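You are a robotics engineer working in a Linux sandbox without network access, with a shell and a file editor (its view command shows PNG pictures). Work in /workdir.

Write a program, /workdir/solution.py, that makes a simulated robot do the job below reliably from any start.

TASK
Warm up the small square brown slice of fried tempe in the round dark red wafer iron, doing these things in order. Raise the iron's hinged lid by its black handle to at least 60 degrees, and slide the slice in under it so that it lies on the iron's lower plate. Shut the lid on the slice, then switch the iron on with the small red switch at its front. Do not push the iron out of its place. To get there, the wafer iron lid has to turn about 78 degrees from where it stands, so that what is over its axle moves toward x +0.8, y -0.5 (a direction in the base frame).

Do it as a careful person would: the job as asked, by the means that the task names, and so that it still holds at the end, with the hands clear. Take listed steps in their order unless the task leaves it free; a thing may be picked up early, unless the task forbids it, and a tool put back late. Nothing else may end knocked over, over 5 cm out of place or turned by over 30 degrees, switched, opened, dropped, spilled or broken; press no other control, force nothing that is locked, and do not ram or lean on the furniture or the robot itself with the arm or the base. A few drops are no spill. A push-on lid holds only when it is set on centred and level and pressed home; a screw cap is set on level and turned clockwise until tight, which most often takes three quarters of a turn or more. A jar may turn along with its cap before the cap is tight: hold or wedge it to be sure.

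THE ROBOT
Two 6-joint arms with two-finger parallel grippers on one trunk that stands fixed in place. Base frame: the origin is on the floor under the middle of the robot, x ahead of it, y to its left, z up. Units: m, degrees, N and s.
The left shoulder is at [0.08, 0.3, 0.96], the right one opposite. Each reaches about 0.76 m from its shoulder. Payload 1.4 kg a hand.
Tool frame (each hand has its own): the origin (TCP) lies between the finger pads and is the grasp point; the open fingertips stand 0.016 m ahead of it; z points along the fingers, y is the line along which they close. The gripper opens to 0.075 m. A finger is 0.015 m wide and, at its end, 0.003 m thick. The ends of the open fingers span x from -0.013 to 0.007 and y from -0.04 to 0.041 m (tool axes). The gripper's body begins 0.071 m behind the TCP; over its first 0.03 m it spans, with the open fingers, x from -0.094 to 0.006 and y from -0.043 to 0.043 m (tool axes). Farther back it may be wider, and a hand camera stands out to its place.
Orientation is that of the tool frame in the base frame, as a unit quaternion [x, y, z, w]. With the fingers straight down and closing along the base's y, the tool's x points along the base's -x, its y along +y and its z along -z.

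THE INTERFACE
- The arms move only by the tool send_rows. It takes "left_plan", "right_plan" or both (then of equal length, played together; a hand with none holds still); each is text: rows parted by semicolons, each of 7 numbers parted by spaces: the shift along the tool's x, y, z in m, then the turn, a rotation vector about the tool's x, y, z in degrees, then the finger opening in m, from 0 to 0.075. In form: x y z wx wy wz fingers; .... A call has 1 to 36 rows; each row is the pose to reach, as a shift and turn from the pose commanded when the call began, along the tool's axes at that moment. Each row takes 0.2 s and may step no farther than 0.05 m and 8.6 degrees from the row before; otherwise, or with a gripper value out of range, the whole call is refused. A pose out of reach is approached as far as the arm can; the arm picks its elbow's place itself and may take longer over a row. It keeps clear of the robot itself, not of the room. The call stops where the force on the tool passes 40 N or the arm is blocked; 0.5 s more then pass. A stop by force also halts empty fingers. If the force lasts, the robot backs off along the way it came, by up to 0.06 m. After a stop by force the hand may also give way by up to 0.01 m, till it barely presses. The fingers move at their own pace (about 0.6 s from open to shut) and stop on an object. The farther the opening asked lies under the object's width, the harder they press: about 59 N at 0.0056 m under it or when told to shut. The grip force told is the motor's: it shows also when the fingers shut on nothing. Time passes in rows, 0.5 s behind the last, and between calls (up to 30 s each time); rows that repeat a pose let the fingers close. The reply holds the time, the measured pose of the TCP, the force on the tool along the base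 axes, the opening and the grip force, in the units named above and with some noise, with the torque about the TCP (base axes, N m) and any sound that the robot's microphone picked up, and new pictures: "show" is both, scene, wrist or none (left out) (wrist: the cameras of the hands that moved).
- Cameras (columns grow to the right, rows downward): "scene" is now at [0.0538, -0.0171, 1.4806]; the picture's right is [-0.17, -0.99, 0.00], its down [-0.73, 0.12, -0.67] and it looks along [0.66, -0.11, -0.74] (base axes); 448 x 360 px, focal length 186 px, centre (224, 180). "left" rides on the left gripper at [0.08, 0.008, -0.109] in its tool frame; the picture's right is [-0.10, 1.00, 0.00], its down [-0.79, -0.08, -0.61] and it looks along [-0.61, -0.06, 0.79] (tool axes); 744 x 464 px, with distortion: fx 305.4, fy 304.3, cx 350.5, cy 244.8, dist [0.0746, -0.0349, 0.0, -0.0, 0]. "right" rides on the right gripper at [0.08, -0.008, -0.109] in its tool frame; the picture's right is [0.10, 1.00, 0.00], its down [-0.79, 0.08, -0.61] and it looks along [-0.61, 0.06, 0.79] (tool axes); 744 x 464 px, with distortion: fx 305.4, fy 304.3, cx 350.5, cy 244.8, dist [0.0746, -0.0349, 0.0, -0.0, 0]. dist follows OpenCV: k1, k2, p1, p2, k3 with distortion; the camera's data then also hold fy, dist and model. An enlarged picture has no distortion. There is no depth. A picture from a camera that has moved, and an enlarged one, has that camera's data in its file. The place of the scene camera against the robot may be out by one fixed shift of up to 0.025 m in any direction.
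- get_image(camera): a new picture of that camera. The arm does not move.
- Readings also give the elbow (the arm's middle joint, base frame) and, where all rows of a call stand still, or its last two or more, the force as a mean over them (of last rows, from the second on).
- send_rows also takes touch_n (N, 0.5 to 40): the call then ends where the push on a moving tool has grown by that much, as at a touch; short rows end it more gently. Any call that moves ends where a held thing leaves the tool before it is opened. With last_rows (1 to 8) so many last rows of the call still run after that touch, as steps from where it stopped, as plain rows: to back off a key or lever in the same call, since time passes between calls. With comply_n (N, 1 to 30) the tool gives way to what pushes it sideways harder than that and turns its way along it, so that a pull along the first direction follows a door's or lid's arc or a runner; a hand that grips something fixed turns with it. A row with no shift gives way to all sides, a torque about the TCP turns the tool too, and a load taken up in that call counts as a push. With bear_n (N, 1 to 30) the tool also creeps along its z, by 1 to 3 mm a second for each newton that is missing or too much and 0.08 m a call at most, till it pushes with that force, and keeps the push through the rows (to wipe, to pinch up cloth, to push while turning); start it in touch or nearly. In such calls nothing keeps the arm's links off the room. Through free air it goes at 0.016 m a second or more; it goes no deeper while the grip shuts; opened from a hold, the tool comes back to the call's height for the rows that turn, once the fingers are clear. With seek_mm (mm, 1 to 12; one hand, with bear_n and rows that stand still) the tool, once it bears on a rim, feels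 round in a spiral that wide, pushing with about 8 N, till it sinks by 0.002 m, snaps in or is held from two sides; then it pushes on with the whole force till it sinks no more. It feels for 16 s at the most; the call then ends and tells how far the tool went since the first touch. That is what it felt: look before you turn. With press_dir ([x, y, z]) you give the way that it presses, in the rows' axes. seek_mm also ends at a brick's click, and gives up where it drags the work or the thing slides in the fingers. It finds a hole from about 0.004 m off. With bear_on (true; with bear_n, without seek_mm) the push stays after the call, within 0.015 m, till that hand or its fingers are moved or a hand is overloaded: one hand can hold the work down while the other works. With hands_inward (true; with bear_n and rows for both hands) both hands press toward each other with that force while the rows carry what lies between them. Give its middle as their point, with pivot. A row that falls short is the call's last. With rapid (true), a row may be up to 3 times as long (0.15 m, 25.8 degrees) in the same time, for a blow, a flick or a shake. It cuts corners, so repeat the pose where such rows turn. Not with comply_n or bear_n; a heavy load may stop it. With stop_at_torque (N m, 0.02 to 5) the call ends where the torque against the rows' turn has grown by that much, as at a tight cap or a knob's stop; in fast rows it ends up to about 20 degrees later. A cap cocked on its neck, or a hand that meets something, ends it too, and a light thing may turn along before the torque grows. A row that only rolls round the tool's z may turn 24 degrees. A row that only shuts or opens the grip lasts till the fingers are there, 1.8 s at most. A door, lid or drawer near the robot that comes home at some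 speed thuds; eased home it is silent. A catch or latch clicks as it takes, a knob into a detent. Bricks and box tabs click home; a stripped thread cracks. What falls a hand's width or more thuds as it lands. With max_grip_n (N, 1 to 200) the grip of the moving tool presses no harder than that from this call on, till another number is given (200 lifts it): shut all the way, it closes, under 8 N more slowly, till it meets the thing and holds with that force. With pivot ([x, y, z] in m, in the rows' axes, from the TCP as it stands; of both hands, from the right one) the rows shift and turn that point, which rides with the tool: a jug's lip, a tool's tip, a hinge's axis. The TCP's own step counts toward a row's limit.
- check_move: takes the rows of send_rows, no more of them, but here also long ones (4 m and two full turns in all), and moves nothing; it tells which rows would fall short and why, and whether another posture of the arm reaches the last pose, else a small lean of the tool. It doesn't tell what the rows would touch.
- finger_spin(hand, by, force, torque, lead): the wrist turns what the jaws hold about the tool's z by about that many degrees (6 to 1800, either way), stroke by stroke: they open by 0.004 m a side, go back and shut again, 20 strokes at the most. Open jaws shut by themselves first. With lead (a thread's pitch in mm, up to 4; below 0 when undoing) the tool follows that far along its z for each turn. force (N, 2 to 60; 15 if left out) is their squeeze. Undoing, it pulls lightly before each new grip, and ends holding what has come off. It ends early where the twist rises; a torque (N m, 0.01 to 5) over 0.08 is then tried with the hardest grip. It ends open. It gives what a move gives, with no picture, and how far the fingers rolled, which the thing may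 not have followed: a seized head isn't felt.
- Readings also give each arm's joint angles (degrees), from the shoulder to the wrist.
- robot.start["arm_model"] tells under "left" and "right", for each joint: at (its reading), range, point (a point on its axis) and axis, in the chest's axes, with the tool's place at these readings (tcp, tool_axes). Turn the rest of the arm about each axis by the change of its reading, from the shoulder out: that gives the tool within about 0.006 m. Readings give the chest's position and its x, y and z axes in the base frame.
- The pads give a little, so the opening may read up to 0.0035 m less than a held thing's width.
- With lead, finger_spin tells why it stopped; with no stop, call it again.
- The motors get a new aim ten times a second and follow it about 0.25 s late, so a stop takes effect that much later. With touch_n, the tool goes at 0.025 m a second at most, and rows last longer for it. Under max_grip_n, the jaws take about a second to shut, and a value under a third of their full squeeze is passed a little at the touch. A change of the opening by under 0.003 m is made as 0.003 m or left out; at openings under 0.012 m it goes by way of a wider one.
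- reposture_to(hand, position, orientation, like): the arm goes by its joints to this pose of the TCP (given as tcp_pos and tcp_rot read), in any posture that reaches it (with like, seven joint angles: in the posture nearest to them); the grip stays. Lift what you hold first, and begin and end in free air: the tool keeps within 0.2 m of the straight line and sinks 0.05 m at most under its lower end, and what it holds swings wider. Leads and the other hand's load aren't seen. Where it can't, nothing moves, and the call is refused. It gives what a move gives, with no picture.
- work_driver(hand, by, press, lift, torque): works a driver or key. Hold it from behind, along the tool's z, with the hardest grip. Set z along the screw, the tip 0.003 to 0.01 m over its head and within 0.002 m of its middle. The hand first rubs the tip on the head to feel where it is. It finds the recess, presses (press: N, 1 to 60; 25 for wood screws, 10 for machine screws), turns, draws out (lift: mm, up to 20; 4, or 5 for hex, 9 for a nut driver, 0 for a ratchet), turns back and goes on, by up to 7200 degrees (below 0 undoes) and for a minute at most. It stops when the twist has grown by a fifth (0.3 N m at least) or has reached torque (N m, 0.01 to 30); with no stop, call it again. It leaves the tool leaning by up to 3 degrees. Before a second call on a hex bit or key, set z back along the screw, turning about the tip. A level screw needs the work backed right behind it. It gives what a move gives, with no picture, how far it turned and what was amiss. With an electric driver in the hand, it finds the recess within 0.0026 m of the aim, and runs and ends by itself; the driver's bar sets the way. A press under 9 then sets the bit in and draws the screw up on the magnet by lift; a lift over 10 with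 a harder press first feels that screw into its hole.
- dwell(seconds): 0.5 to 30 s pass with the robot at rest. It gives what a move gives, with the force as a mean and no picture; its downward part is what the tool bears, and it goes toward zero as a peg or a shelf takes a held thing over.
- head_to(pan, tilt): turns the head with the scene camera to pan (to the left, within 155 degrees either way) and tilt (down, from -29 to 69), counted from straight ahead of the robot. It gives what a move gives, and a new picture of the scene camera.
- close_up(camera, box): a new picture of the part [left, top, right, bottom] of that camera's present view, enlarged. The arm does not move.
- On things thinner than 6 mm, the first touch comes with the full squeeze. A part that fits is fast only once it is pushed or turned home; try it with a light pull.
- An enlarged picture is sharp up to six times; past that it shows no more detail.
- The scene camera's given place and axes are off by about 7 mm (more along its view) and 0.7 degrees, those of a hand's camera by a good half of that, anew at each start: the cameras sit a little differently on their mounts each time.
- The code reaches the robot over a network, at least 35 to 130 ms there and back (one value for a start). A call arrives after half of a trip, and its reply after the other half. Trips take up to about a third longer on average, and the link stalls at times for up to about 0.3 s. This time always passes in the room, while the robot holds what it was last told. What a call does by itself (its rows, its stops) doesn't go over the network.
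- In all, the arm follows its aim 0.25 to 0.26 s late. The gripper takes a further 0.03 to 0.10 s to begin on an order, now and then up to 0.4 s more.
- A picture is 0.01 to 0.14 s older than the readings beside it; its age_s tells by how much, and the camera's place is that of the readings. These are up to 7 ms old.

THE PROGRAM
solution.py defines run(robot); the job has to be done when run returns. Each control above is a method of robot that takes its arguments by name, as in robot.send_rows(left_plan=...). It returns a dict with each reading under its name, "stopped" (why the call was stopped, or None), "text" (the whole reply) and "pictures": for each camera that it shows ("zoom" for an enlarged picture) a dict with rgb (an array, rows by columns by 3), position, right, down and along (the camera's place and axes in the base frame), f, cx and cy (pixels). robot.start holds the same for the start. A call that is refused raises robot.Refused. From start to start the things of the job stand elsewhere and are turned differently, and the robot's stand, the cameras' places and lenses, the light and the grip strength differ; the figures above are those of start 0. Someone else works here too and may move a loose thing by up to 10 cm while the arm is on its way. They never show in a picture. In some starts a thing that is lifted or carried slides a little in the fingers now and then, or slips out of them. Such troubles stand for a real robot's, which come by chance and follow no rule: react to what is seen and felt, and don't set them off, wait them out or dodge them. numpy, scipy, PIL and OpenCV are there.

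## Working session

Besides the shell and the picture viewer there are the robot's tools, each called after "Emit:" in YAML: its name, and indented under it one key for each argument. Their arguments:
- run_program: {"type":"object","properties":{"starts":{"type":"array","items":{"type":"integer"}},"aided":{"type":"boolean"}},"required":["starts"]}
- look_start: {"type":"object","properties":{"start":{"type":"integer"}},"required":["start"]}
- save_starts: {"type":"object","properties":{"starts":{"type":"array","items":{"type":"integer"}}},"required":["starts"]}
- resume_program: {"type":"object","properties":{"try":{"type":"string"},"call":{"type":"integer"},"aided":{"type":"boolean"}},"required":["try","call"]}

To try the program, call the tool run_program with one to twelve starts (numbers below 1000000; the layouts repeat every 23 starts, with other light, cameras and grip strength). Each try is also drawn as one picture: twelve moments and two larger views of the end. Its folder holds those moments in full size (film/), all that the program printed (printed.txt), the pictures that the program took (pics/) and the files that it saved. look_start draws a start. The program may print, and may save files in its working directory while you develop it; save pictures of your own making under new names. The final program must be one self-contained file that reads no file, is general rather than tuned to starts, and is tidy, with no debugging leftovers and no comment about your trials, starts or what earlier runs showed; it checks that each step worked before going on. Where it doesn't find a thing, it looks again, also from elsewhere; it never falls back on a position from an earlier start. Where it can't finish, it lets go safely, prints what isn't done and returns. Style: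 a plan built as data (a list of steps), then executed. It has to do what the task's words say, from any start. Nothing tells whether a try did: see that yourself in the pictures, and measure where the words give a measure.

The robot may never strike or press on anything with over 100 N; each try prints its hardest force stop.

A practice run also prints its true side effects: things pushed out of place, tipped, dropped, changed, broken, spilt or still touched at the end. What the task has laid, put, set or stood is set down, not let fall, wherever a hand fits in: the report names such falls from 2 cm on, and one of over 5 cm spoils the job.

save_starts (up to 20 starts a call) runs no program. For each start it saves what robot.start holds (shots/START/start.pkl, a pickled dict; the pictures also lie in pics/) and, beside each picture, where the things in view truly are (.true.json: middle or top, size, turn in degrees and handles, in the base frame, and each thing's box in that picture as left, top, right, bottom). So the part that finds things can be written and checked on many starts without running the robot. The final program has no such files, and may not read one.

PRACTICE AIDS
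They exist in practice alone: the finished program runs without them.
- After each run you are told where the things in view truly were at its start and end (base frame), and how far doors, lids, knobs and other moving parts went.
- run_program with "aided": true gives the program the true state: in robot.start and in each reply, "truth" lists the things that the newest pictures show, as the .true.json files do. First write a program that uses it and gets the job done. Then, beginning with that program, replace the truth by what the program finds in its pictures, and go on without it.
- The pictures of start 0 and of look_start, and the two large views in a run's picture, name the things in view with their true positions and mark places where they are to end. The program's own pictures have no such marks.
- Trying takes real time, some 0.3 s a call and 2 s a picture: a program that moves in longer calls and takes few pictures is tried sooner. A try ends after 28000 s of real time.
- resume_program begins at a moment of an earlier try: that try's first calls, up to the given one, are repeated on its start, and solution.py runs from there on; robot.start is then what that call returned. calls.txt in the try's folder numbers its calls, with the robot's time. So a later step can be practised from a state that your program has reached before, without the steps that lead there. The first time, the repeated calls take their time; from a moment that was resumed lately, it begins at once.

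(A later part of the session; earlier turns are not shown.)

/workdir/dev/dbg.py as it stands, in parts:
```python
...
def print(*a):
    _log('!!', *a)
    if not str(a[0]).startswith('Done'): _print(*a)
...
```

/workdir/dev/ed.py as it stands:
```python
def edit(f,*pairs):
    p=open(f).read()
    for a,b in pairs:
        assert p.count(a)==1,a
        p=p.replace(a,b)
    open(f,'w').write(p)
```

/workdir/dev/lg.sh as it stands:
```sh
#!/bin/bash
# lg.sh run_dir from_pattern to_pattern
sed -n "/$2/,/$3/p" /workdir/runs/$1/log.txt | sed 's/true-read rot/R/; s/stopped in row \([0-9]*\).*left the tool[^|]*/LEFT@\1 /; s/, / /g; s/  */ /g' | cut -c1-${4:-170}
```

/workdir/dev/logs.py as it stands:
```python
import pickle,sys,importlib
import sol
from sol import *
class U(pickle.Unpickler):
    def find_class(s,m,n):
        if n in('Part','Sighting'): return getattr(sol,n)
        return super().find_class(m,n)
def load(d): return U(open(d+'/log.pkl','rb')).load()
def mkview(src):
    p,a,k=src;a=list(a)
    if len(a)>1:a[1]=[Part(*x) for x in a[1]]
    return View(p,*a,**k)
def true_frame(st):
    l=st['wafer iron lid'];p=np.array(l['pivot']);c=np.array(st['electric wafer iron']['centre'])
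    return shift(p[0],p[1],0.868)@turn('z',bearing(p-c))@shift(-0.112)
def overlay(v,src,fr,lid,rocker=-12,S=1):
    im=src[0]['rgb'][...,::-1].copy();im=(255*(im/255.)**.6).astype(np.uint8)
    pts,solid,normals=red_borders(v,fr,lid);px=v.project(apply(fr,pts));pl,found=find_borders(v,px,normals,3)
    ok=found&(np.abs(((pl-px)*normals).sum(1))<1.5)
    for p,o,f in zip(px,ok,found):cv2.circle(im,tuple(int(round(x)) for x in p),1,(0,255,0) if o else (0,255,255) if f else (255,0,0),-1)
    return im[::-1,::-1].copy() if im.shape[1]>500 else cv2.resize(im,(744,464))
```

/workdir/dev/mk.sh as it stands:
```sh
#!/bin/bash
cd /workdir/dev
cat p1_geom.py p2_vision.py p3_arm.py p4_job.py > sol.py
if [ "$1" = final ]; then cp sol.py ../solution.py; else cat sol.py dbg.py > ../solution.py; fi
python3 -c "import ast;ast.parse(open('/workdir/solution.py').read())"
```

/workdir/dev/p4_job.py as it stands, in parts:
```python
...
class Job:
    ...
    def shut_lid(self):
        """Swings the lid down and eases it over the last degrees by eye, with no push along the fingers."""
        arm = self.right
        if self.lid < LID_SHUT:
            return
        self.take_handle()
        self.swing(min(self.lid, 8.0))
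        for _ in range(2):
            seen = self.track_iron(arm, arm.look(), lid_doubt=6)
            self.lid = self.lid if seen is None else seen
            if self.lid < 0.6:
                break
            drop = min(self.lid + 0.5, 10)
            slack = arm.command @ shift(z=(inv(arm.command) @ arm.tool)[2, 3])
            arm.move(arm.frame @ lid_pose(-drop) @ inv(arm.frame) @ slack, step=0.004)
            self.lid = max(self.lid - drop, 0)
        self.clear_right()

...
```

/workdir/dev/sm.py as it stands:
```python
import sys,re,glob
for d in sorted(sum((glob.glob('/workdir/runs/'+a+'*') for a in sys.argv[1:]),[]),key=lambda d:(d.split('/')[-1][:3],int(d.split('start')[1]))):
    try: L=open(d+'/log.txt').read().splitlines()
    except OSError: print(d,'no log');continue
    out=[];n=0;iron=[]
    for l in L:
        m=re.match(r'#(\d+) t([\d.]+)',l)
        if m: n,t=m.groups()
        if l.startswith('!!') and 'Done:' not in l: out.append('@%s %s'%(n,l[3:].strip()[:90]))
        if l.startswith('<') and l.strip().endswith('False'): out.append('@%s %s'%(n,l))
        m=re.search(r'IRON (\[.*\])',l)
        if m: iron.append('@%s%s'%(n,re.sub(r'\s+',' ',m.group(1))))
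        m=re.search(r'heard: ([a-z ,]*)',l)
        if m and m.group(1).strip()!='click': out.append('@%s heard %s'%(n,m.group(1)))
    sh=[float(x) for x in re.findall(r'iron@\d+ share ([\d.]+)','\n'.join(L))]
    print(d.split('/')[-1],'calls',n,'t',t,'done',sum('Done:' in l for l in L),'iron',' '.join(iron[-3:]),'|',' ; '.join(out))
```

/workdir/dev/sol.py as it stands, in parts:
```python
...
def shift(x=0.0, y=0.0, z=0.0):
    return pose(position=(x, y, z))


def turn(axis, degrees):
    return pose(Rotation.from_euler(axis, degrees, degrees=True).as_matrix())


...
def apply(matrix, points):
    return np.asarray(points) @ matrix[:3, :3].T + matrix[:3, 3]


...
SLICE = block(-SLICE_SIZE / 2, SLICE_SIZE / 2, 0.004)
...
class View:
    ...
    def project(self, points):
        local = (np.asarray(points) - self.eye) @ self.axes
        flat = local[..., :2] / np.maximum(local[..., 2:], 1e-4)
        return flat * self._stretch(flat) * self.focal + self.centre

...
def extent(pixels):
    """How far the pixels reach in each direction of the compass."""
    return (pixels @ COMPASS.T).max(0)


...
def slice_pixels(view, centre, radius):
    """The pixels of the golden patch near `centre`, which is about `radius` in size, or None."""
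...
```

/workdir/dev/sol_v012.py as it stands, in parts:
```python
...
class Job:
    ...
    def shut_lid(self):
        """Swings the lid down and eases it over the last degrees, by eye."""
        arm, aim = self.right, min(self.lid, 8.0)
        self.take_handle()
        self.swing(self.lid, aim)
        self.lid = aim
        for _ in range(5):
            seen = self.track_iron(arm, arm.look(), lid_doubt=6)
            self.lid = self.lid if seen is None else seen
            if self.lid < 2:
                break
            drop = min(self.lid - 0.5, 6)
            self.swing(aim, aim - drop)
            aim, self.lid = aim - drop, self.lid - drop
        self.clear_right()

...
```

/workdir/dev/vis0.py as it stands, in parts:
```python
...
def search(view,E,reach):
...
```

Emit:
run_program:
  starts: [116,117,119,120,121,136]
  aided: true

```text
start 116: the program ran to its end; ended at 158 s after 104 calls; force stops 0; side effects: none; picture: runs/019_start116/film.png
truly, at the start (base frame, m): wafer iron lid middle [0.562, -0.065, 0.952], turned to -0.0 degrees (shut 0.0, open 100.0); fried tempe slice middle [0.521, 0.145, 0.874], turned 9.0 degrees; wafer iron switch middle [0.454, 0.007, 0.897], turned to -12.0 degrees (shut -12.0, open 12.0); batter jug middle [0.561, -0.357, 0.918], turned -145.0 degrees; sauce bowl middle [0.5, 0.44, 0.897], turned -85.0 degrees; electric wafer iron middle [0.566, -0.067, 0.901], turned -115.0 degrees; enamel milk cup middle [0.47, 0.559, 0.906], turned -85.0 degrees; utensil top drawer middle [0.668, -0.544, 0.678], slid to 0.0 (shut 0.0, open 0.384); blender speed dial middle [0.672, -0.639, 0.953], turned to 0.0 degrees (shut 0.0, open 120.0)
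truly, at the end (base frame, m): wafer iron lid middle [0.561, -0.064, 0.952], turned to 0.1 degrees (shut 0.0, open 100.0); fried tempe slice middle [0.561, -0.062, 0.93], turned 52.0 degrees; wafer iron switch middle [0.455, 0.01, 0.899], turned to 12.0 degrees (shut -12.0, open 12.0); sauce bowl middle [0.5, 0.44, 0.897], turned -85.0 degrees; batter jug middle [0.561, -0.357, 0.918], turned -145.0 degrees; electric wafer iron middle [0.566, -0.066, 0.901], turned -116.0 degrees; peanut mill crank middle [0.762, 0.201, 0.989], turned to 0.0 degrees (shut 0.0, open 360.0)
truly, parts that move: wafer iron lid turns from 0 (shut) to 100 (open) degrees: -0 at the start, -0 to 75.4 on the way, 0.1 at the end; wafer iron switch turns from -12 (shut) to 12 (open) degrees: -12 at the start, -12 to 12 on the way, 12 at the end; utensil top drawer slides from 0 (shut) to 384 (open) mm: 0 at the start, 0 to 0 on the way, 0 at the end; blender speed dial turns from 0 (shut) to 120 (open) degrees: 0 at the start, 0 to 0 on the way, 0 at the end; peanut mill crank turns from 0 (shut) to 360 (open) degrees: 0 at the start, 0 to 0 on the way, 0 at the end
sabotage drop 0.213
  the left hand lost its hold

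start 117: the program ran to its end; ended at 214 s after 137 calls; force stops 0; side effects: none; picture: runs/019_start117/film.png
truly, at the start (base frame, m): wafer iron lid middle [0.558, -0.043, 0.952], turned to -0.0 degrees (shut 0.0, open 100.0); fried tempe slice middle [0.523, 0.187, 0.874], turned 176.0 degrees; wafer iron switch middle [0.458, 0.039, 0.897], turned to -12.0 degrees (shut -12.0, open 12.0); sauce bowl middle [0.544, 0.466, 0.897], turned -90.0 degrees; batter jug middle [0.53, -0.333, 0.918], turned -150.0 degrees; enamel milk cup middle [0.525, 0.588, 0.906], turned -90.0 degrees; electric wafer iron middle [0.562, -0.045, 0.901], turned -120.0 degrees; peanut mill crank middle [0.783, 0.203, 0.989], turned to 0.0 degrees (shut 0.0, open 360.0); utensil top drawer middle [0.619, -0.53, 0.678], slid to 0.0 (shut 0.0, open 0.384); tray cupboard left door middle [0.442, 0.296, 0.442], turned to 0.0 degrees (shut 0.0, open 110.0)
truly, at the end (base frame, m): wafer iron lid middle [0.558, -0.043, 0.952], turned to 0.0 degrees (shut 0.0, open 100.0); wafer iron switch middle [0.458, 0.039, 0.899], turned to 12.0 degrees (shut -12.0, open 12.0); batter jug middle [0.53, -0.333, 0.918], turned -150.0 degrees; sauce bowl middle [0.544, 0.466, 0.897], turned -90.0 degrees; electric wafer iron middle [0.562, -0.045, 0.901], turned -120.0 degrees; blender speed dial middle [0.614, -0.625, 0.953], turned to 0.0 degrees (shut 0.0, open 120.0); peanut mill crank middle [0.783, 0.203, 0.989], turned to 0.0 degrees (shut 0.0, open 360.0)
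truly, parts that move: wafer iron lid turns from 0 (shut) to 100 (open) degrees: -0 at the start, -0 to 77.1 on the way, 0 at the end; wafer iron switch turns from -12 (shut) to 12 (open) degrees: -12 at the start, -12 to 12 on the way, 12 at the end; peanut mill crank turns from 0 (shut) to 360 (open) degrees: 0 at the start, 0 to 0 on the way, 0 at the end; utensil top drawer slides from 0 (shut) to 384 (open) mm: 0 at the start, 0 to 0 on the way, 0 at the end; tray cupboard left door turns from 0 (shut) to 110 (open) degrees: 0 at the start, 0 to 0 on the way, 0 at the end; blender speed dial turns from 0 (shut) to 120 (open) degrees: 0 at the start, 0 to 0 on the way, 0 at the end
  the slice is no longer where it was
sabotage drop 0.215
  the left hand lost its hold

start 119: the program ran to its end; ended at 166 s after 112 calls; force stops 0; side effects: none; picture: runs/019_start119/film.png
truly, at the start (base frame, m): wafer iron lid middle [0.549, -0.057, 0.952], turned to -0.0 degrees (shut 0.0, open 100.0); fried tempe slice middle [0.535, 0.158, 0.874], turned 90.0 degrees; wafer iron switch middle [0.457, 0.035, 0.897], turned to -12.0 degrees (shut -12.0, open 12.0); batter jug middle [0.49, -0.343, 0.918], turned -156.0 degrees; sauce bowl middle [0.589, 0.45, 0.897], turned -96.0 degrees; enamel milk cup middle [0.583, 0.573, 0.906], turned -96.0 degrees; electric wafer iron middle [0.553, -0.06, 0.901], turned -126.0 degrees; utensil top drawer middle [0.558, -0.548, 0.678], slid to 0.0 (shut 0.0, open 0.384); blender speed dial middle [0.543, -0.642, 0.953], turned to 0.0 degrees (shut 0.0, open 120.0); peanut mill crank middle [0.798, 0.163, 0.989], turned to 0.0 degrees (shut 0.0, open 360.0); tray cupboard left door middle [0.469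, 0.292, 0.442], turned to 0.0 degrees (shut 0.0, open 110.0)
truly, at the end (base frame, m): wafer iron lid middle [0.549, -0.057, 0.952], turned to 0.1 degrees (shut 0.0, open 100.0); wafer iron switch middle [0.458, 0.035, 0.899], turned to 12.0 degrees (shut -12.0, open 12.0); batter jug middle [0.49, -0.343, 0.918], turned -156.0 degrees; sauce bowl middle [0.589, 0.45, 0.897], turned -96.0 degrees; electric wafer iron middle [0.552, -0.06, 0.901], turned -127.0 degrees; enamel milk cup middle [0.583, 0.573, 0.906], turned -96.0 degrees; blender speed dial middle [0.543, -0.642, 0.953], turned to 0.0 degrees (shut 0.0, open 120.0)
truly, parts that move: wafer iron lid turns from 0 (shut) to 100 (open) degrees: -0 at the start, -0 to 77.3 on the way, 0.1 at the end; wafer iron switch turns from -12 (shut) to 12 (open) degrees: -12 at the start, -12 to 12 on the way, 12 at the end; utensil top drawer slides from 0 (shut) to 384 (open) mm: 0 at the start, 0 to 0 on the way, 0 at the end; blender speed dial turns from 0 (shut) to 120 (open) degrees: 0 at the start, 0 to 0 on the way, 0 at the end; peanut mill crank turns from 0 (shut) to 360 (open) degrees: 0 at the start, 0 to 0 on the way, 0 at the end; tray cupboard left door turns from 0 (shut) to 110 (open) degrees: 0 at the start, 0 to 0 on the way, 0 at the end
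  the slice is no longer where it was
sabotage drop 0.165
  the left hand lost its hold

start 120: the program ran to its end; ended at 139 s after 159 calls; force stops 0; side effects: fried tempe tipped; fried tempe was dropped, not set down; fried tempe slice was let fall 8 cm into its place; picture: runs/019_start120/film.png
truly, at the start (base frame, m): wafer iron lid middle [0.558, -0.094, 0.952], turned to -0.0 degrees (shut 0.0, open 100.0); fried tempe slice middle [0.501, 0.111, 0.874], turned -88.0 degrees; wafer iron switch middle [0.452, -0.02, 0.897], turned to -12.0 degrees (shut -12.0, open 12.0); batter jug middle [0.553, -0.385, 0.918], turned -146.0 degrees; sauce bowl middle [0.505, 0.412, 0.897], turned -86.0 degrees; electric wafer iron middle [0.563, -0.096, 0.901], turned -116.0 degrees; enamel milk cup middle [0.477, 0.532, 0.906], turned -86.0 degrees; utensil top drawer middle [0.657, -0.574, 0.678], slid to 0.0 (shut 0.0, open 0.384)
truly, at the end (base frame, m): wafer iron lid middle [0.646, -0.136, 1.056], turned to 76.5 degrees (shut 0.0, open 100.0); fried tempe slice middle [0.465, 0.049, 0.885], turned -47.0 degrees; wafer iron top [0.561, -0.095, 0.925], turned -116.0 degrees; wafer iron switch middle [0.452, -0.019, 0.897], turned to -12.0 degrees (shut -12.0, open 12.0); sauce bowl middle [0.505, 0.412, 0.897], turned -86.0 degrees; batter jug middle [0.553, -0.385, 0.918], turned -146.0 degrees; enamel milk cup middle [0.477, 0.532, 0.906], turned -86.0 degrees; electric wafer iron middle [0.562, -0.096, 0.901], turned -116.0 degrees; peanut mill crank middle [0.763, 0.169, 0.989], turned to 0.0 degrees (shut 0.0, open 360.0)
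truly, parts that move: wafer iron lid turns from 0 (shut) to 100 (open) degrees: -0 at the start, -0 to 76.5 on the way, 76.5 at the end; wafer iron switch turns from -12 (shut) to 12 (open) degrees: -12 at the start, -12 to -12 on the way, -12 at the end; utensil top drawer slides from 0 (shut) to 384 (open) mm: 0 at the start, 0 to 0 on the way, 0 at the end; peanut mill crank turns from 0 (shut) to 360 (open) degrees: 0 at the start, 0 to 0 on the way, 0 at the end
sabotage drop 0.223
  the left hand lost its hold
  the slice is not to be seen
  the slice is not to be seen
  the slice is not to be seen
  the slice is not to be seen
  the slice is not to be seen
Not done: lay the slice on the plate; shut the lid; switch the iron on.

start 121: the program ran to its end; ended at 169 s after 107 calls; force stops 0; side effects: fried tempe tipped; picture: runs/019_start121/film.png
truly, at the start (base frame, m): wafer iron lid middle [0.528, -0.125, 0.952], turned to -0.0 degrees (shut 0.0, open 100.0); fried tempe slice middle [0.511, 0.067, 0.874], turned -68.0 degrees; wafer iron switch middle [0.426, -0.045, 0.897], turned to -12.0 degrees (shut -12.0, open 12.0); sauce bowl middle [0.504, 0.383, 0.897], turned -89.0 degrees; batter jug middle [0.505, -0.416, 0.918], turned -149.0 degrees; enamel milk cup middle [0.483, 0.505, 0.906], turned -89.0 degrees; electric wafer iron middle [0.532, -0.127, 0.901], turned -119.0 degrees
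truly, at the end (base frame, m): wafer iron lid middle [0.528, -0.125, 0.952], turned to -0.0 degrees (shut 0.0, open 100.0); wafer iron switch middle [0.426, -0.044, 0.899], turned to 11.9 degrees (shut -12.0, open 12.0); sauce bowl middle [0.504, 0.383, 0.897], turned -89.0 degrees; batter jug middle [0.505, -0.416, 0.918], turned -149.0 degrees; electric wafer iron middle [0.532, -0.127, 0.901], turned -119.0 degrees; peanut mill crank middle [0.747, 0.125, 0.989], turned to 0.0 degrees (shut 0.0, open 360.0)
truly, parts that move: wafer iron lid turns from 0 (shut) to 100 (open) degrees: -0 at the start, -0 to 77.2 on the way, -0 at the end; wafer iron switch turns from -12 (shut) to 12 (open) degrees: -12 at the start, -12 to 11.9 on the way, 11.9 at the end; peanut mill crank turns from 0 (shut) to 360 (open) degrees: 0 at the start, 0 to 0 on the way, 0 at the end
sabotage drop 0.171
  the left hand lost its hold

start 136: the program ran to its end; ended at 155 s after 104 calls; force stops 0; side effects: none; picture: runs/019_start136/film.png
truly, at the start (base frame, m): wafer iron lid middle [0.536, -0.095, 0.952], turned to -0.0 degrees (shut 0.0, open 100.0); fried tempe slice middle [0.481, 0.137, 0.874], turned 91.0 degrees; wafer iron switch middle [0.432, -0.018, 0.897], turned to -12.0 degrees (shut -12.0, open 12.0); sauce bowl middle [0.499, 0.412, 0.897], turned -88.0 degrees; batter jug middle [0.521, -0.387, 0.918], turned -148.0 degrees; enamel milk cup middle [0.474, 0.533, 0.906], turned -88.0 degrees; electric wafer iron middle [0.54, -0.097, 0.901], turned -118.0 degrees
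truly, at the end (base frame, m): wafer iron lid middle [0.536, -0.095, 0.952], turned to 0.1 degrees (shut 0.0, open 100.0); wafer iron switch middle [0.432, -0.017, 0.899], turned to 11.9 degrees (shut -12.0, open 12.0); sauce bowl middle [0.499, 0.412, 0.897], turned -88.0 degrees; batter jug middle [0.521, -0.387, 0.918], turned -148.0 degrees; enamel milk cup middle [0.474, 0.533, 0.906], turned -88.0 degrees; electric wafer iron middle [0.54, -0.097, 0.901], turned -118.0 degrees; peanut mill crank middle [0.749, 0.161, 0.989], turned to 0.0 degrees (shut 0.0, open 360.0)
truly, parts that move: wafer iron lid turns from 0 (shut) to 100 (open) degrees: -0 at the start, -0 to 76.4 on the way, 0.1 at the end; wafer iron switch turns from -12 (shut) to 12 (open) degrees: -12 at the start, -12 to 11.9 on the way, 11.9 at the end; peanut mill crank turns from 0 (shut) to 360 (open) degrees: 0 at the start, 0 to 0 on the way, 0 at the end; blender speed dial turns from 0 (shut) to 120 (open) degrees: 0 at the start, 0 to 0 on the way, 0 at the end
sabotage drop 0.182
  the left hand lost its hold
  the right arm fell short: out of reach
```

```bash
cd /workdir/dev; ./mk.sh; python3 sm.py 019
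```

```text
019_start116 calls 103 t 158.2 done 7 iron @75[ 0 1 0 -1] | @38 sabotage drop 0.213 ; @43 the left hand lost its hold
019_start117 calls 136 t 214.0 done 7 iron  | @26 the slice is no longer where it was ; @45 sabotage drop 0.215 ; @49 the left hand lost its hold ; @105 < push_rocker False ; @109 < iron_is_on False
019_start119 calls 111 t 165.8 done 7 iron @19[-1 0 0 -1] | @28 the slice is no longer where it was ; @47 sabotage drop 0.165 ; @51 the left hand lost its hold
019_start120 calls 159 t 138.8 done 4 iron @19[-1 0 0 0] | @36 sabotage drop 0.223 ; @41 the left hand lost its hold ; @44 the slice is not to be seen ; @66 the slice is not to be seen ; @88 the slice is not to be seen ; @110 the slice is not to be seen ; @132 the slice is not to be seen ; @159 Not done: lay the slice on the plate; shut the lid; switch the iron on.
019_start121 calls 106 t 168.8 done 7 iron  | @40 sabotage drop 0.171 ; @45 the left hand lost its hold
019_start136 calls 103 t 154.6 done 7 iron  | @36 sabotage drop 0.182 ; @39 heard thud   ; @41 the left hand lost its hold ; @81 the right arm fell short: out of reach
```

```bash
cd /workdir/dev; ls ../runs/019_start120/pics | sed -n 1,40p | tr '\n' ' '; for s in 116 117 119 120 121 136; do echo == $s; ./lg.sh 019_start$s "sabotage drop" "find_slice\|not to be seen" 260 | sed 's/ F \[.*|lid/ /' | grep -v iron@ | awk 'NR==2||NR==4||/slice@/' | head -8; done; ./lg.sh 019_start136 "^#7[2-3]" "Done: shut" 330 | sed 's/ sw [-0-9.]*//; s/ R \[.*//'
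```

```text
000_left.json 000_left.png 000_right.json 000_right.png 000_scene.json 000_scene.png 001_scene.json 001_scene.png 002_zoom.json 002_zoom.png 003_scene.json 003_scene.png 004_zoom.json 004_zoom.png 007_left.json 007_left.png 011_right.json 011_right.png 014_right.json 014_right.png 018_right.json 018_right.png 026_zoom.json 026_zoom.png 027_scene.json 027_scene.png 028_zoom.json 028_zoom.png 030_left.json 030_left.png 033_left.json 033_left.png 035_left.json 035_left.png 037_left.json 037_left.png 045_left.json 045_left.png 055_zoom.json 055_zoom.png == 116
#40 t58.9 l n4 [0.5357 0.0228 0.9897]  74.2 sw -12.0 sl [0.538 0.031 0.968]
#42 t65.2 l n6 [0.5365 0.0226 0.9914]  74.2 sw -12.0 sl [0.514 0.157 0.874]
 slice@49 [-141.2 180. 6. ] -> (array([-138. 183.4 -0. ]) 82 0.93) err [ 2.8 2.8 -6. ] yaw 1
 slice@49 [128.8 398.8 6. ] -> None 
== 117
#46 t67.2 l n6 [0.5666 0.1222 0.9859]  75.9 sw -12.0 sl [0.568 0.123 0.969]
#48 t74.1 l n6 [0.5669 0.1228 0.9863]  75.9 sw -12.0 sl [0.569 0.123 0.874]
 slice@55 [-80.1 145.6 6. ] -> (array([-77.9 148.2 2.6]) -3 0.82) err [-0.3 -0.1 -3.4] yaw 1
== 119
#48 t65.7 l n5 [0.4868 0.1373 0.9726]  76.3 sw -12.0 sl [0.493 0.133 0.962]
#50 t71.4 l n6 [0.488 0.136 0.9733]  76.3 sw -12.0 sl [0.484 0.131 0.874]
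 slice@57 [-168.8 112. 6. ] -> (array([-165.9 115.6 -0.1]) 80 1.07) err [ 1.3 2.7 -6.1] yaw 3
== 120
#38 t59.2 l n5 [0.5317 -0.0219 0.9826]  76.5 sw -12.0 sl [0.537 -0.019 0.964]
#40 t65.3 l n6 [0.5333 -0.0227 0.9817]  76.5 sw -12.0 sl [0.465 0.049 0.885]
 slice@47 [-149.7 91.3 6. ] -> None 
 slice@48 [-143.8 91.5 6. ] -> None 
 slice@49 [-145. 91.2 6. ] -> None 
 slice@49 [155.6 373.9 6. ] -> None 
 slice@51 [-155.5 89.5 6. ] -> None 
 slice@52 [-143.6 88.5 6. ] -> None 
== 121
#42 t65.0 l n3 [0.512 -0.015 0.9807]  77.2 sw -12.0 sl [0.515 -0.01 0.961]
#44 t70.9 l n6 [0.5125 -0.0153 0.9821]  77.2 sw -12.0 sl [0.515 -0.01 0.961]
 slice@51 [-76.9 104.3 6. ] -> (array([-76.5 104.5 5.2]) 135 0.42) err [ -6.2 10.9 -87.8] yaw 59
== 136
#38 t54.6 l n1 [0.4958 0.0461 0.9865]  76.3 sw -12.0 sl [0.496 0.05 0.966]
#40 t60.6 l n6 [0.4957 0.046 0.9866]  76.3 sw -12.0 sl [0.496 0.051 0.874]
 slice@47 [-107.9 109.4 6. ] -> (array([-105.6 111.2 2.6]) 81 1.09) err [ 1.6 1.1 -3.4] yaw 2
#72 t105.0 r n3 [0.5855 -0.1381 1.1987] F [-3.1 0.2 0.1] o 0.0161 6.3 q [ 2 22 75 -9 28 -15] |lid 76.4 sl [0.536 -0.095 0.931]
< take_handle 
#73 t110.5 r n24 [0.4084 -0.0397 1.0007] F [-1.7 -1.2 1.2] o 0.02 7.7 q [ 33 0 150 -52 66 -87] |lid 8.8 sl [0.536 -0.095 0.931]
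#74 t111.7 r n3 [0.4084 -0.0397 1.0007] F [-0.6 -1.1 2.5] o 0.02 7.9 q [ 33 0 150 -52 66 -87] |lid 8.8 sl [0.536 -0.095 0.931]
 iron@75 share 0.77 n 78 lid 9.5 tcp [-138.5 -10.2 127.7] moved [-0. -2.5 1.6]
#76 t115.1 r n13 [0.4049 -0.0357 0.9618] F [-4.9 -3.4 5.3] o 0.0193 4.8 q [ 35 16 155 -75 70 -96] |lid 0.3 sl [0.536 -0.094 0.931]
#77 t116.3 r n3 [0.405 -0.0359 0.9619] F [-4.0 -3.1 2.7] o 0.0193 3.9 q [ 35 16 155 -75 70 -96] |lid 0.3 sl [0.536 -0.094 0.931]
 iron@78 share 0.72 n 60 lid 1.5 tcp [-142.6 -12.7 90.1] moved [ 1.2 -3.4 1.6]
#79 t118.4 r n4 [0.4068 -0.0354 0.9609] F [-3.2 -0.5 3.8] o 0.0189 4.4 q [ 36 20 155 -81 71 -98] |lid 0.2 sl [0.536 -0.094 0.93]
#80 t119.8 r n3 [0.4065 -0.0348 0.963] F [-1.2 0.6 0.1] o 0.0497 0.0 q [ 36 20 155 -82 70 -98] right hand out of reach approached as far as the arm can: row 1 (row 1: the arm can't take that pose from this posture; short by 0.0 m and 4.0 degrees) |lid 0.1 sl [0.536 -0.094 0.93]
#81 t120.8 r n4 [0.3966 -0.061 0.9463] F [1.9 0.7 1.1] o 0.0497 0.2 q [ 32 22 160 -88 67 -98] right hand out of reach approached as far as the arm can: row 2 (row 2: joint 4 at its end (1 is at the shoulder); short by 0.01 m and 1.0 degrees) |lid 0.1 sl [0.536 -0.094 0.93]
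!! the right arm fell short: out of reach
#82 t122.0 r n3 [0.3966 -0.0612 0.9474] F [1.7 1.6 -1.5] o 0.0497 0.1 q [ 32 22 161 -88 67 -98] |lid 0.4 sl [0.536 -0.094 0.931]
#83 t123.4 r n4 [0.3637 -0.1157 0.9547] F [2.1 4.1 -6.4] o 0.0497 0.0 q [ 21 7 172 -81 54 -101] |lid 0.1 sl [0.536 -0.094 0.93]
#84 t128.5 r n22 [0.3572 -0.3001 1.0609] F [-2.6 0.4 -5.4] o 0.0497 0.1 q [ 0 -24 114 45 90 0] |lid 0.1 sl [0.536 -0.094 0.93]
 iron@85 share 0.95 n 251 lid -0.4 tcp [ 1.4 0.2 -1.4] moved [ 1.4 0.2 -1.4]
< shut_lid 
 iron@86 share 0.96 n 254 lid -0.4 tcp [-0.4 0.1 0.2] moved [-0.4 0.1 0.2]
< watch_iron 
< lid_is_shut True
!! Done: shut the lid.
```

```bash
cd /workdir/dev; python3 - <<'E'
import glob,re
for d in sorted(glob.glob('/workdir/runs/01[6789]*')):
    T=open(d+'/log.txt').read()
    if 'Done: shut' not in T: continue
    L=T.split('Done: lay')[1].split('Done: shut')[0].splitlines();o=[]
    for l in L[3:]:
        m=re.search(r'iron@.* lid (\S+)',l)
        if m: o.append('(%s)'%m.group(1))
        m=re.search(r'\|lid (\S+)',l)
        if m: o.append(m.group(1))
    print(d.split('/')[-1],' '.join(o[1:]))
E
ls ../runs/019_start120/pics | sed -n 41,70p | grep png | tr '\n' ' '; python3 - <<'E'
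import cv2,glob,numpy as np
f=sorted(glob.glob('/workdir/runs/019_start120/pics/*zoom.png'))
ims=[cv2.imread(x) for x in f[4:7]];print(f[4:7],[i.shape for i in ims])
cv2.imwrite('/workdir/viz/a.png',np.hstack([cv2.resize(i,(560,450)) for i in ims[:2]]))
E
```

```text
016_start116 7.3 (7.8) 0.4 0.4 (0.6) 0.3 0.3 (0.5) 0.1 0.1 0.1 (-0.3)
016_start119 9.2 (10.0) 0.4 0.4 (0.6) 0.2 0.2 (0.4) 0.1 0.1 0.1 (-0.3)
016_start120 9.3 (10.1) 0.3 0.3 (0.5) 0.2 0.2 0.2 (-0.4)
016_start136 9.1 (9.8) 0.3 0.3 (1.5) 0.1 0.1 (1.5) (1.5) -0.0 0.2 0.0 0.0 (-0.6)
017_start106 8.9 (9.5) 0.3 0.3 (1.1) 0.1 0.1 (1.0) -0.0 0.1 0.1 0.1 (-0.4) -0.0 -0.0 -0.0 -0.0 (0.2) 0.1 0.1 0.1 (-0.5)
017_start117 8.6 (9.3) 0.5 0.5 (0.8) 0.3 0.3 (0.5) 0.1 0.0 0.0 (-0.5)
017_start119 9.4 (10.3) 0.4 0.4 (0.6) 0.3 0.3 (0.5) 0.1 0.0 0.0 (-0.2)
017_start120 9.3 (10.1) 0.4 0.4 (0.6) 0.2 0.2 0.2 (-0.4)
017_start121 8.9 (9.6) 0.3 0.3 (0.5) 0.1 0.1 0.1 (-0.4)
017_start136 8.6 (9.3) 0.3 0.3 (1.4) 0.2 0.2 (1.5) -0.0 0.0 0.0 0.0 (-0.6)
018_start105 7.8 (8.3) 0.4 0.4 (0.6) 0.2 0.1 0.1 0.1 (-0.4)
018_start106 8.6 (9.3) 0.4 0.4 (1.2) 0.2 0.1 0.0 0.0 (-0.6)
018_start108 8.5 (9.1) 0.2 0.2 (0.5) 0.1 0.1 0.1 (-0.4)
018_start117 8.5 (9.2) 0.4 0.4 (0.6) 0.2 0.1 0.0 0.0 (-0.5)
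019_start116 7.0 (7.5) 0.6 0.6 (0.9) 0.4 0.2 0.2 0.2 (-0.3)
019_start117 8.9 (9.6) 0.6 0.6 (0.8) 0.4 0.1 0.0 0.0 (-0.5)
019_start119 9.2 (9.9) 0.5 0.5 (0.7) 0.3 0.1 0.0 0.0 (-0.3)
019_start121 9.6 (10.3) 0.3 0.3 (0.7) 0.2 0.1 0.1 0.1 (-0.4)
019_start136 8.8 (9.5) 0.3 0.3 (1.5) 0.2 0.1 0.1 0.4 0.1 0.1 (-0.4) (-0.4)
056_scene.png 057_zoom.png 058_zoom.png 059_zoom.png 060_scene.png 061_zoom.png 062_zoom.png 063_zoom.png 064_scene.png 065_zoom.png 066_zoom.png 067_zoom.png 068_scene.png 069_zoom.png 070_zoom.png ['/workdir/runs/019_start120/pics/055_zoom.png', '/workdir/runs/019_start120/pics/057_zoom.png', '/workdir/runs/019_start120/pics/058_zoom.png'] [(360, 448, 3), (360, 448, 3), (360, 448, 3)]
```

View /workdir/viz/a.png

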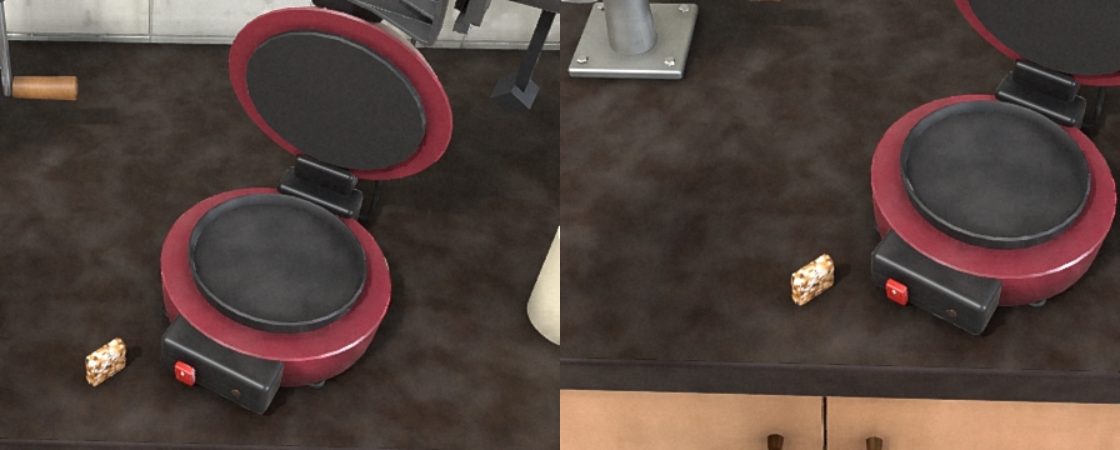

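```bash
cd /workdir/dev; python3 - <<'E'
from ed import edit
edit('p4_job.py',
('''            if self.lid < 0.6:
                break
            drop = min(self.lid + 0.5, 10)
''','''            if self.lid < 2:
                break
            drop = min(self.lid + 1, 12)
'''))
E
./mk.sh; cat > t6.py <<'E'
from logs import *
import glob
np.set_printoptions(precision=1,suppress=True,linewidth=200)
def fit(view,frame,middle,doubt,corners0):
    radius = 0.025 * view.focal[0] / norm(apply(frame, middle) - view.eye)
    pixels = slice_pixels(view, view.project(apply(frame, middle)), radius)
    if pixels is None: return None
    seen = extent(pixels)
    def cost(x):
        corners = apply(frame @ shift(*x[:3]) @ turn("z", x[3]), corners0)
        mm = (extent(view.project(corners)) - seen) / radius * 25
        return np.r_[mm, 2 * (x[:3] - middle) / (doubt[0], doubt[0], doubt[1])]
    f = min((least_squares(cost, np.r_[middle, yaw], x_scale=(0.005, 0.005, 0.005, 10), loss="soft_l1", max_nfev=30) for yaw in range(0, 180, 45)), key=lambda r: r.cost)
    return f.x[:3]*1000,round(f.x[3]),round(np.sqrt(np.mean(f.fun[:-3] ** 2)),2)
UP=apply(turn('x',90),SLICE)
for d in ('019_start120','019_start116','019_start121'):
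  L,F=load('/workdir/runs/'+d);c=0
  for name,n,src,a,k,r,st in F:
    if name=='fit_slice' and c<18:
        c+=1;v=mkview(src);frame,middle,doubt=a
        t=st['fried tempe slice'];T=true_frame(st)
        print(d,n,v.size,middle*1000,'flat',fit(v,frame,middle,doubt,SLICE),'up',fit(v,frame,middle+(0,0,0.011),doubt,UP),'true',apply(inv(T),t['centre'])*1000)
E
python3 t6.py | sed 's/array(//g; s/np.float64//g; s/  */ /g'
```

```text
019_start120 4 [448 360] [-143.2 160.3 6. ] flat ([-142.9, 160.5, 4.7]), 118, (0.62)) up ([-151.2, 153.2, 18.4]), -53, (1.49)) true [-144.1 159.2 6. ]
019_start120 23 [448 360] [-144.7 159.4 6. ] flat ([-144.4, 159.3, 4.6]), 119, (0.56)) up ([-152.8, 152.1, 18.4]), 128, (1.4)) true [-143.5 160.2 6. ]
019_start120 25 [744 464] [-142.2 159.3 6. ] flat ([-140. , 158.1, 3.8]), 118, (0.59)) up ([-122.6, 154.4, -9.8]), 79, (3.4)) true [-143.5 160.2 6. ]
019_start120 27 [744 464] [-142.2 159.3 6. ] flat ([-142.6, 157.9, 7.9]), 120, (0.35)) up ([-114.2, 170.9, -8.1]), 106, (2.25)) true [-143.5 160.2 6. ]
019_start120 29 [744 464] [-142.6 157.9 7.9] flat ([-142.6, 159.8, 7.3]), 120, (0.27)) up ([-112.1, 174.3, -6.8]), 104, (2.43)) true [-143.5 160.2 6. ]
019_start120 31 [744 464] [-142.6 159.8 7.3] flat ([-145.7, 158.1, 7.4]), 34, (0.43)) up ([-105.8, 176.2, -4.8]), 105, (2.89)) true [-143.5 160.2 6. ]
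019_start120 47 [448 360] [-149.7 91.3 6. ] flat ([-143.3, 91.6, 5.4]), 26, (3.88)) up ([-150.8, 86.2, 18. ]), -21, (0.56)) true [-149.1 88.7 17. ]
019_start120 48 [448 360] [-143.8 91.5 6. ] flat ([-143.1, 92. , 5.2]), 28, (3.88)) up ([-150.8, 86.5, 17.8]), -20, (0.5)) true [-149.1 88.7 17. ]
019_start120 49 [448 360] [-145. 91.2 6. ] flat ([-143.3, 91.5, 5.3]), 27, (3.92)) up ([-151.1, 86. , 18.3]), 160, (0.53)) true [-149.1 88.7 17. ]
019_start120 49 [448 360] [155.6 373.9 6. ] flat ([-114.7, 157.8, 259.7]), 91, (5.11)) up ([131.8, 350.5, 28.9]), 122, (13.4)) true [-149.1 88.7 17. ]
019_start120 51 [448 360] [-155.5 89.5 6. ] flat ([-146.9, 90.1, 4.3]), 23, (4.79)) up ([-155.9, 85.1, 17.7]), -22, (0.36)) true [-149.1 88.7 17. ]
019_start120 52 [448 360] [-143.6 88.5 6. ] flat None up None true [-149.1 88.7 17. ]
019_start120 53 [448 360] [153. 366.3 6. ] flat ([-134.5, 164.4, 263.6]), 90, (5.3)) up ([116. , 331.3, 42.2]), 121, (14.88)) true [-149.1 88.7 17. ]
019_start120 55 [448 360] [-145.9 91. 6. ] flat ([-138.4, 91.8, 5.2]), 31, (3.52)) up ([-145.8, 85.7, 17.8]), 160, (0.55)) true [-149.1 88.7 17. ]
019_start120 55 [448 360] [137.9 402.1 6. ] flat None up None true [-149.1 88.7 17. ]
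019_start120 56 [448 360] [-139.2 91.4 6. ] flat ([-138.4, 92.1, 4.9]), 31, (3.62)) up ([-145.8, 85.9, 17.6]), -20, (0.57)) true [-149.1 88.7 17. ]
019_start120 57 [448 360] [-140.2 90.7 6. ] flat ([-138.5, 91.8, 5. ]), 31, (3.6)) up ([-145.8, 85.6, 17.6]), 160, (0.57)) true [-149.1 88.7 17. ]
019_start120 57 [448 360] [139.1 402.9 6. ] flat None up None true [-149.1 88.7 17. ]
019_start116 4 [448 360] [-129.3 173.7 6. ] flat ([-116.6, 186.5, -15.3]), 33, (1.06)) up ([-134.3, 168.2, 15. ]), -50, (2.47)) true [-129.4 172.7 6. ]
019_start116 4 [448 360] [132.5 399.2 6. ] flat None up None true [-129.4 172.7 6. ]
019_start116 23 [448 360] [-131.1 172.9 6. ] flat ([-121.8, 181.8, -9.6]), 34, (0.76)) up ([-136.5, 166.6, 15.9]), -46, (2.22)) true [-129.4 172.7 6. ]
019_start116 23 [448 360] [128.1 398.8 6. ] flat None up None true [-129.4 172.7 6. ]
019_start116 25 [744 464] [-127.9 173.7 6. ] flat ([-127. , 173.6, 4.5]), 34, (0.69)) up ([-111.7, 172.1, -8. ]), 84, (3.12)) true [-129.4 172.7 6. ]
019_start116 27 [744 464] [-127.9 173.7 6. ] flat ([-127.3, 175. , 7. ]), 33, (0.44)) up ([-95.5, 194.7, -12.6]), 117, (1.31)) true [-129.4 172.7 6. ]
019_start116 29 [744 464] [-127.3 175. 7. ] flat ([-127.7, 176.3, 6.3]), 34, (0.44)) up ([-92.6, 198.6, -11.1]), -66, (1.67)) true [-129.4 172.7 6. ]
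019_start116 31 [744 464] [-127.7 176.3 6.3] flat ([-124. , 177.9, 4.9]), 37, (0.89)) up ([-85.8, 200.8, -8.2]), -69, (1.95)) true [-129.4 172.7 6. ]
019_start116 33 [744 464] [-124. 177.9 4.9] flat ([-123.1, 177.9, 4.8]), 37, (0.88)) up ([-84.8, 200.9, -8. ]), 111, (2.03)) true [-129.4 172.7 6. ]
019_start116 49 [448 360] [-141.2 180. 6. ] flat ([-138. , 183.4, -0. ]), 82, (0.93)) up ([-147.4, 173.2, 16.9]), -47, (2.77)) true [-140.8 180.6 6. ]
019_start116 49 [448 360] [128.8 398.8 6. ] flat None up None true [-140.8 180.6 6. ]
019_start116 51 [744 464] [-140.1 182.3 6. ] flat ([-138.9, 181.8, 4.8]), 80, (0.29)) up ([-114. , 180.1, -12.9]), 89, (1.62)) true [-140.8 180.6 6. ]
019_start116 53 [744 464] [-140.1 182.3 6. ] flat ([-141.7, 182.2, 4.9]), 81, (0.28)) up ([-114.7, 177.2, -11.2]), 81, (1.91)) true [-140.8 180.6 6. ]
019_start116 55 [744 464] [-141.7 182.2 4.9] flat ([-141.4, 178.3, 4.5]), 80, (0.3)) up ([-106.4, 170.5, -10.6]), 83, (2.42)) true [-140.8 180.6 6. ]
019_start116 57 [744 464] [-141.4 178.3 4.5] flat ([-141.3, 177. , 4. ]), 78, (0.23)) up ([-106.3, 169.4, -7.3]), 78, (2.82)) true [-140.8 180.6 6. ]
019_start116 70 [744 464] [ 0. 0. 63.] flat ([-4.9, 2.2, 61.5]), 78, (0.26)) up ([26. , -5.6, 44.3]), 77, (2.05)) true [-3.8 1.9 63. ]
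019_start121 4 [448 360] [-111.8 159.8 6. ] flat ([-111.2, 160.1, 5.1]), -39, (0.54)) up ([-119.8, 153.3, 19.2]), 129, (1.75)) true [-111.6 158.8 6. ]
019_start121 25 [448 360] [-112.7 160. 6. ] flat ([-112.7, 159.4, 5.6]), 141, (0.49)) up ([-121.3, 152.7, 19.8]), 129, (1.95)) true [-111.6 158.8 6. ]
019_start121 27 [744 464] [-109.6 160.1 6. ] flat ([-109.2, 159.6, 4.9]), 140, (0.4)) up ([-95.9, 158.1, -6.3]), 79, (2.98)) true [-111.6 158.8 6. ]
019_start121 29 [744 464] [-109.6 160.1 6. ] flat ([-111.3, 160.7, 12.6]), 141, (0.51)) up ([-93.1, 180.9, -2.6]), 139, (1.98)) true [-111.6 158.8 6. ]
019_start121 31 [744 464] [-111.3 160.7 12.6] flat ([-112.1, 160.8, 11.5]), 141, (0.47)) up ([-94.6, 180.2, -2.4]), -40, (2.05)) true [-111.6 158.8 6. ]
019_start121 33 [744 464] [-112.1 160.8 11.5] flat ([-113.3, 158.7, 11.4]), 55, (0.48)) up ([-88.4, 185.4, -1.4]), 127, (2.59)) true [-111.6 158.8 6. ]
019_start121 35 [744 464] [-113.3 158.7 11.4] flat ([-114. , 157.5, 11.8]), 56, (0.43)) up ([-88.7, 184.1, -0.5]), -53, (2.71)) true [-111.6 158.8 6. ]
019_start121 51 [448 360] [-76.9 104.3 6. ] flat ([-76.5, 104.5, 5.2]), 135, (0.42)) up ([-85.8, 99.5, 18.7]), -61, (1.98)) true [-70.3 93.6 93. ]
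019_start121 53 [744 464] [-74.7 104.5 6. ] flat ([-73.5, 103.8, 4. ]), 135, (0.32)) up ([-56.9, 99.4, -9.2]), 75, (2.82)) true [-70.3 93.6 93. ]
019_start121 55 [744 464] [-74.7 104.5 6. ] flat ([-76.6, 102. , 2.6]), -44, (0.28)) up ([-57.5, 81. , -15.2]), 40, (1.38)) true [-70.3 93.6 93. ]
019_start121 57 [744 464] [-76.6 102. 2.6] flat ([-77. , 98.7, 3.6]), 136, (0.23)) up ([-53.1, 71.3, -13. ]), 33, (1.91)) true [-70.3 93.6 93. ]
019_start121 59 [744 464] [-77. 98.7 3.6] flat ([-78.9, 99.6, 3.8]), 136, (1.82)) up ([-59.4, 77.8, -9.3]), 47, (1.77)) true [-70.3 93.6 93. ]
019_start121 72 [744 464] [ 0. 0. 63.] flat ([-0.1, -0.5, 61.2]), 166, (0.22)) up ([ 39.5, -11.6, 40.4]), 73, (1.55)) true [-0.4 -0.1 63. ]
```

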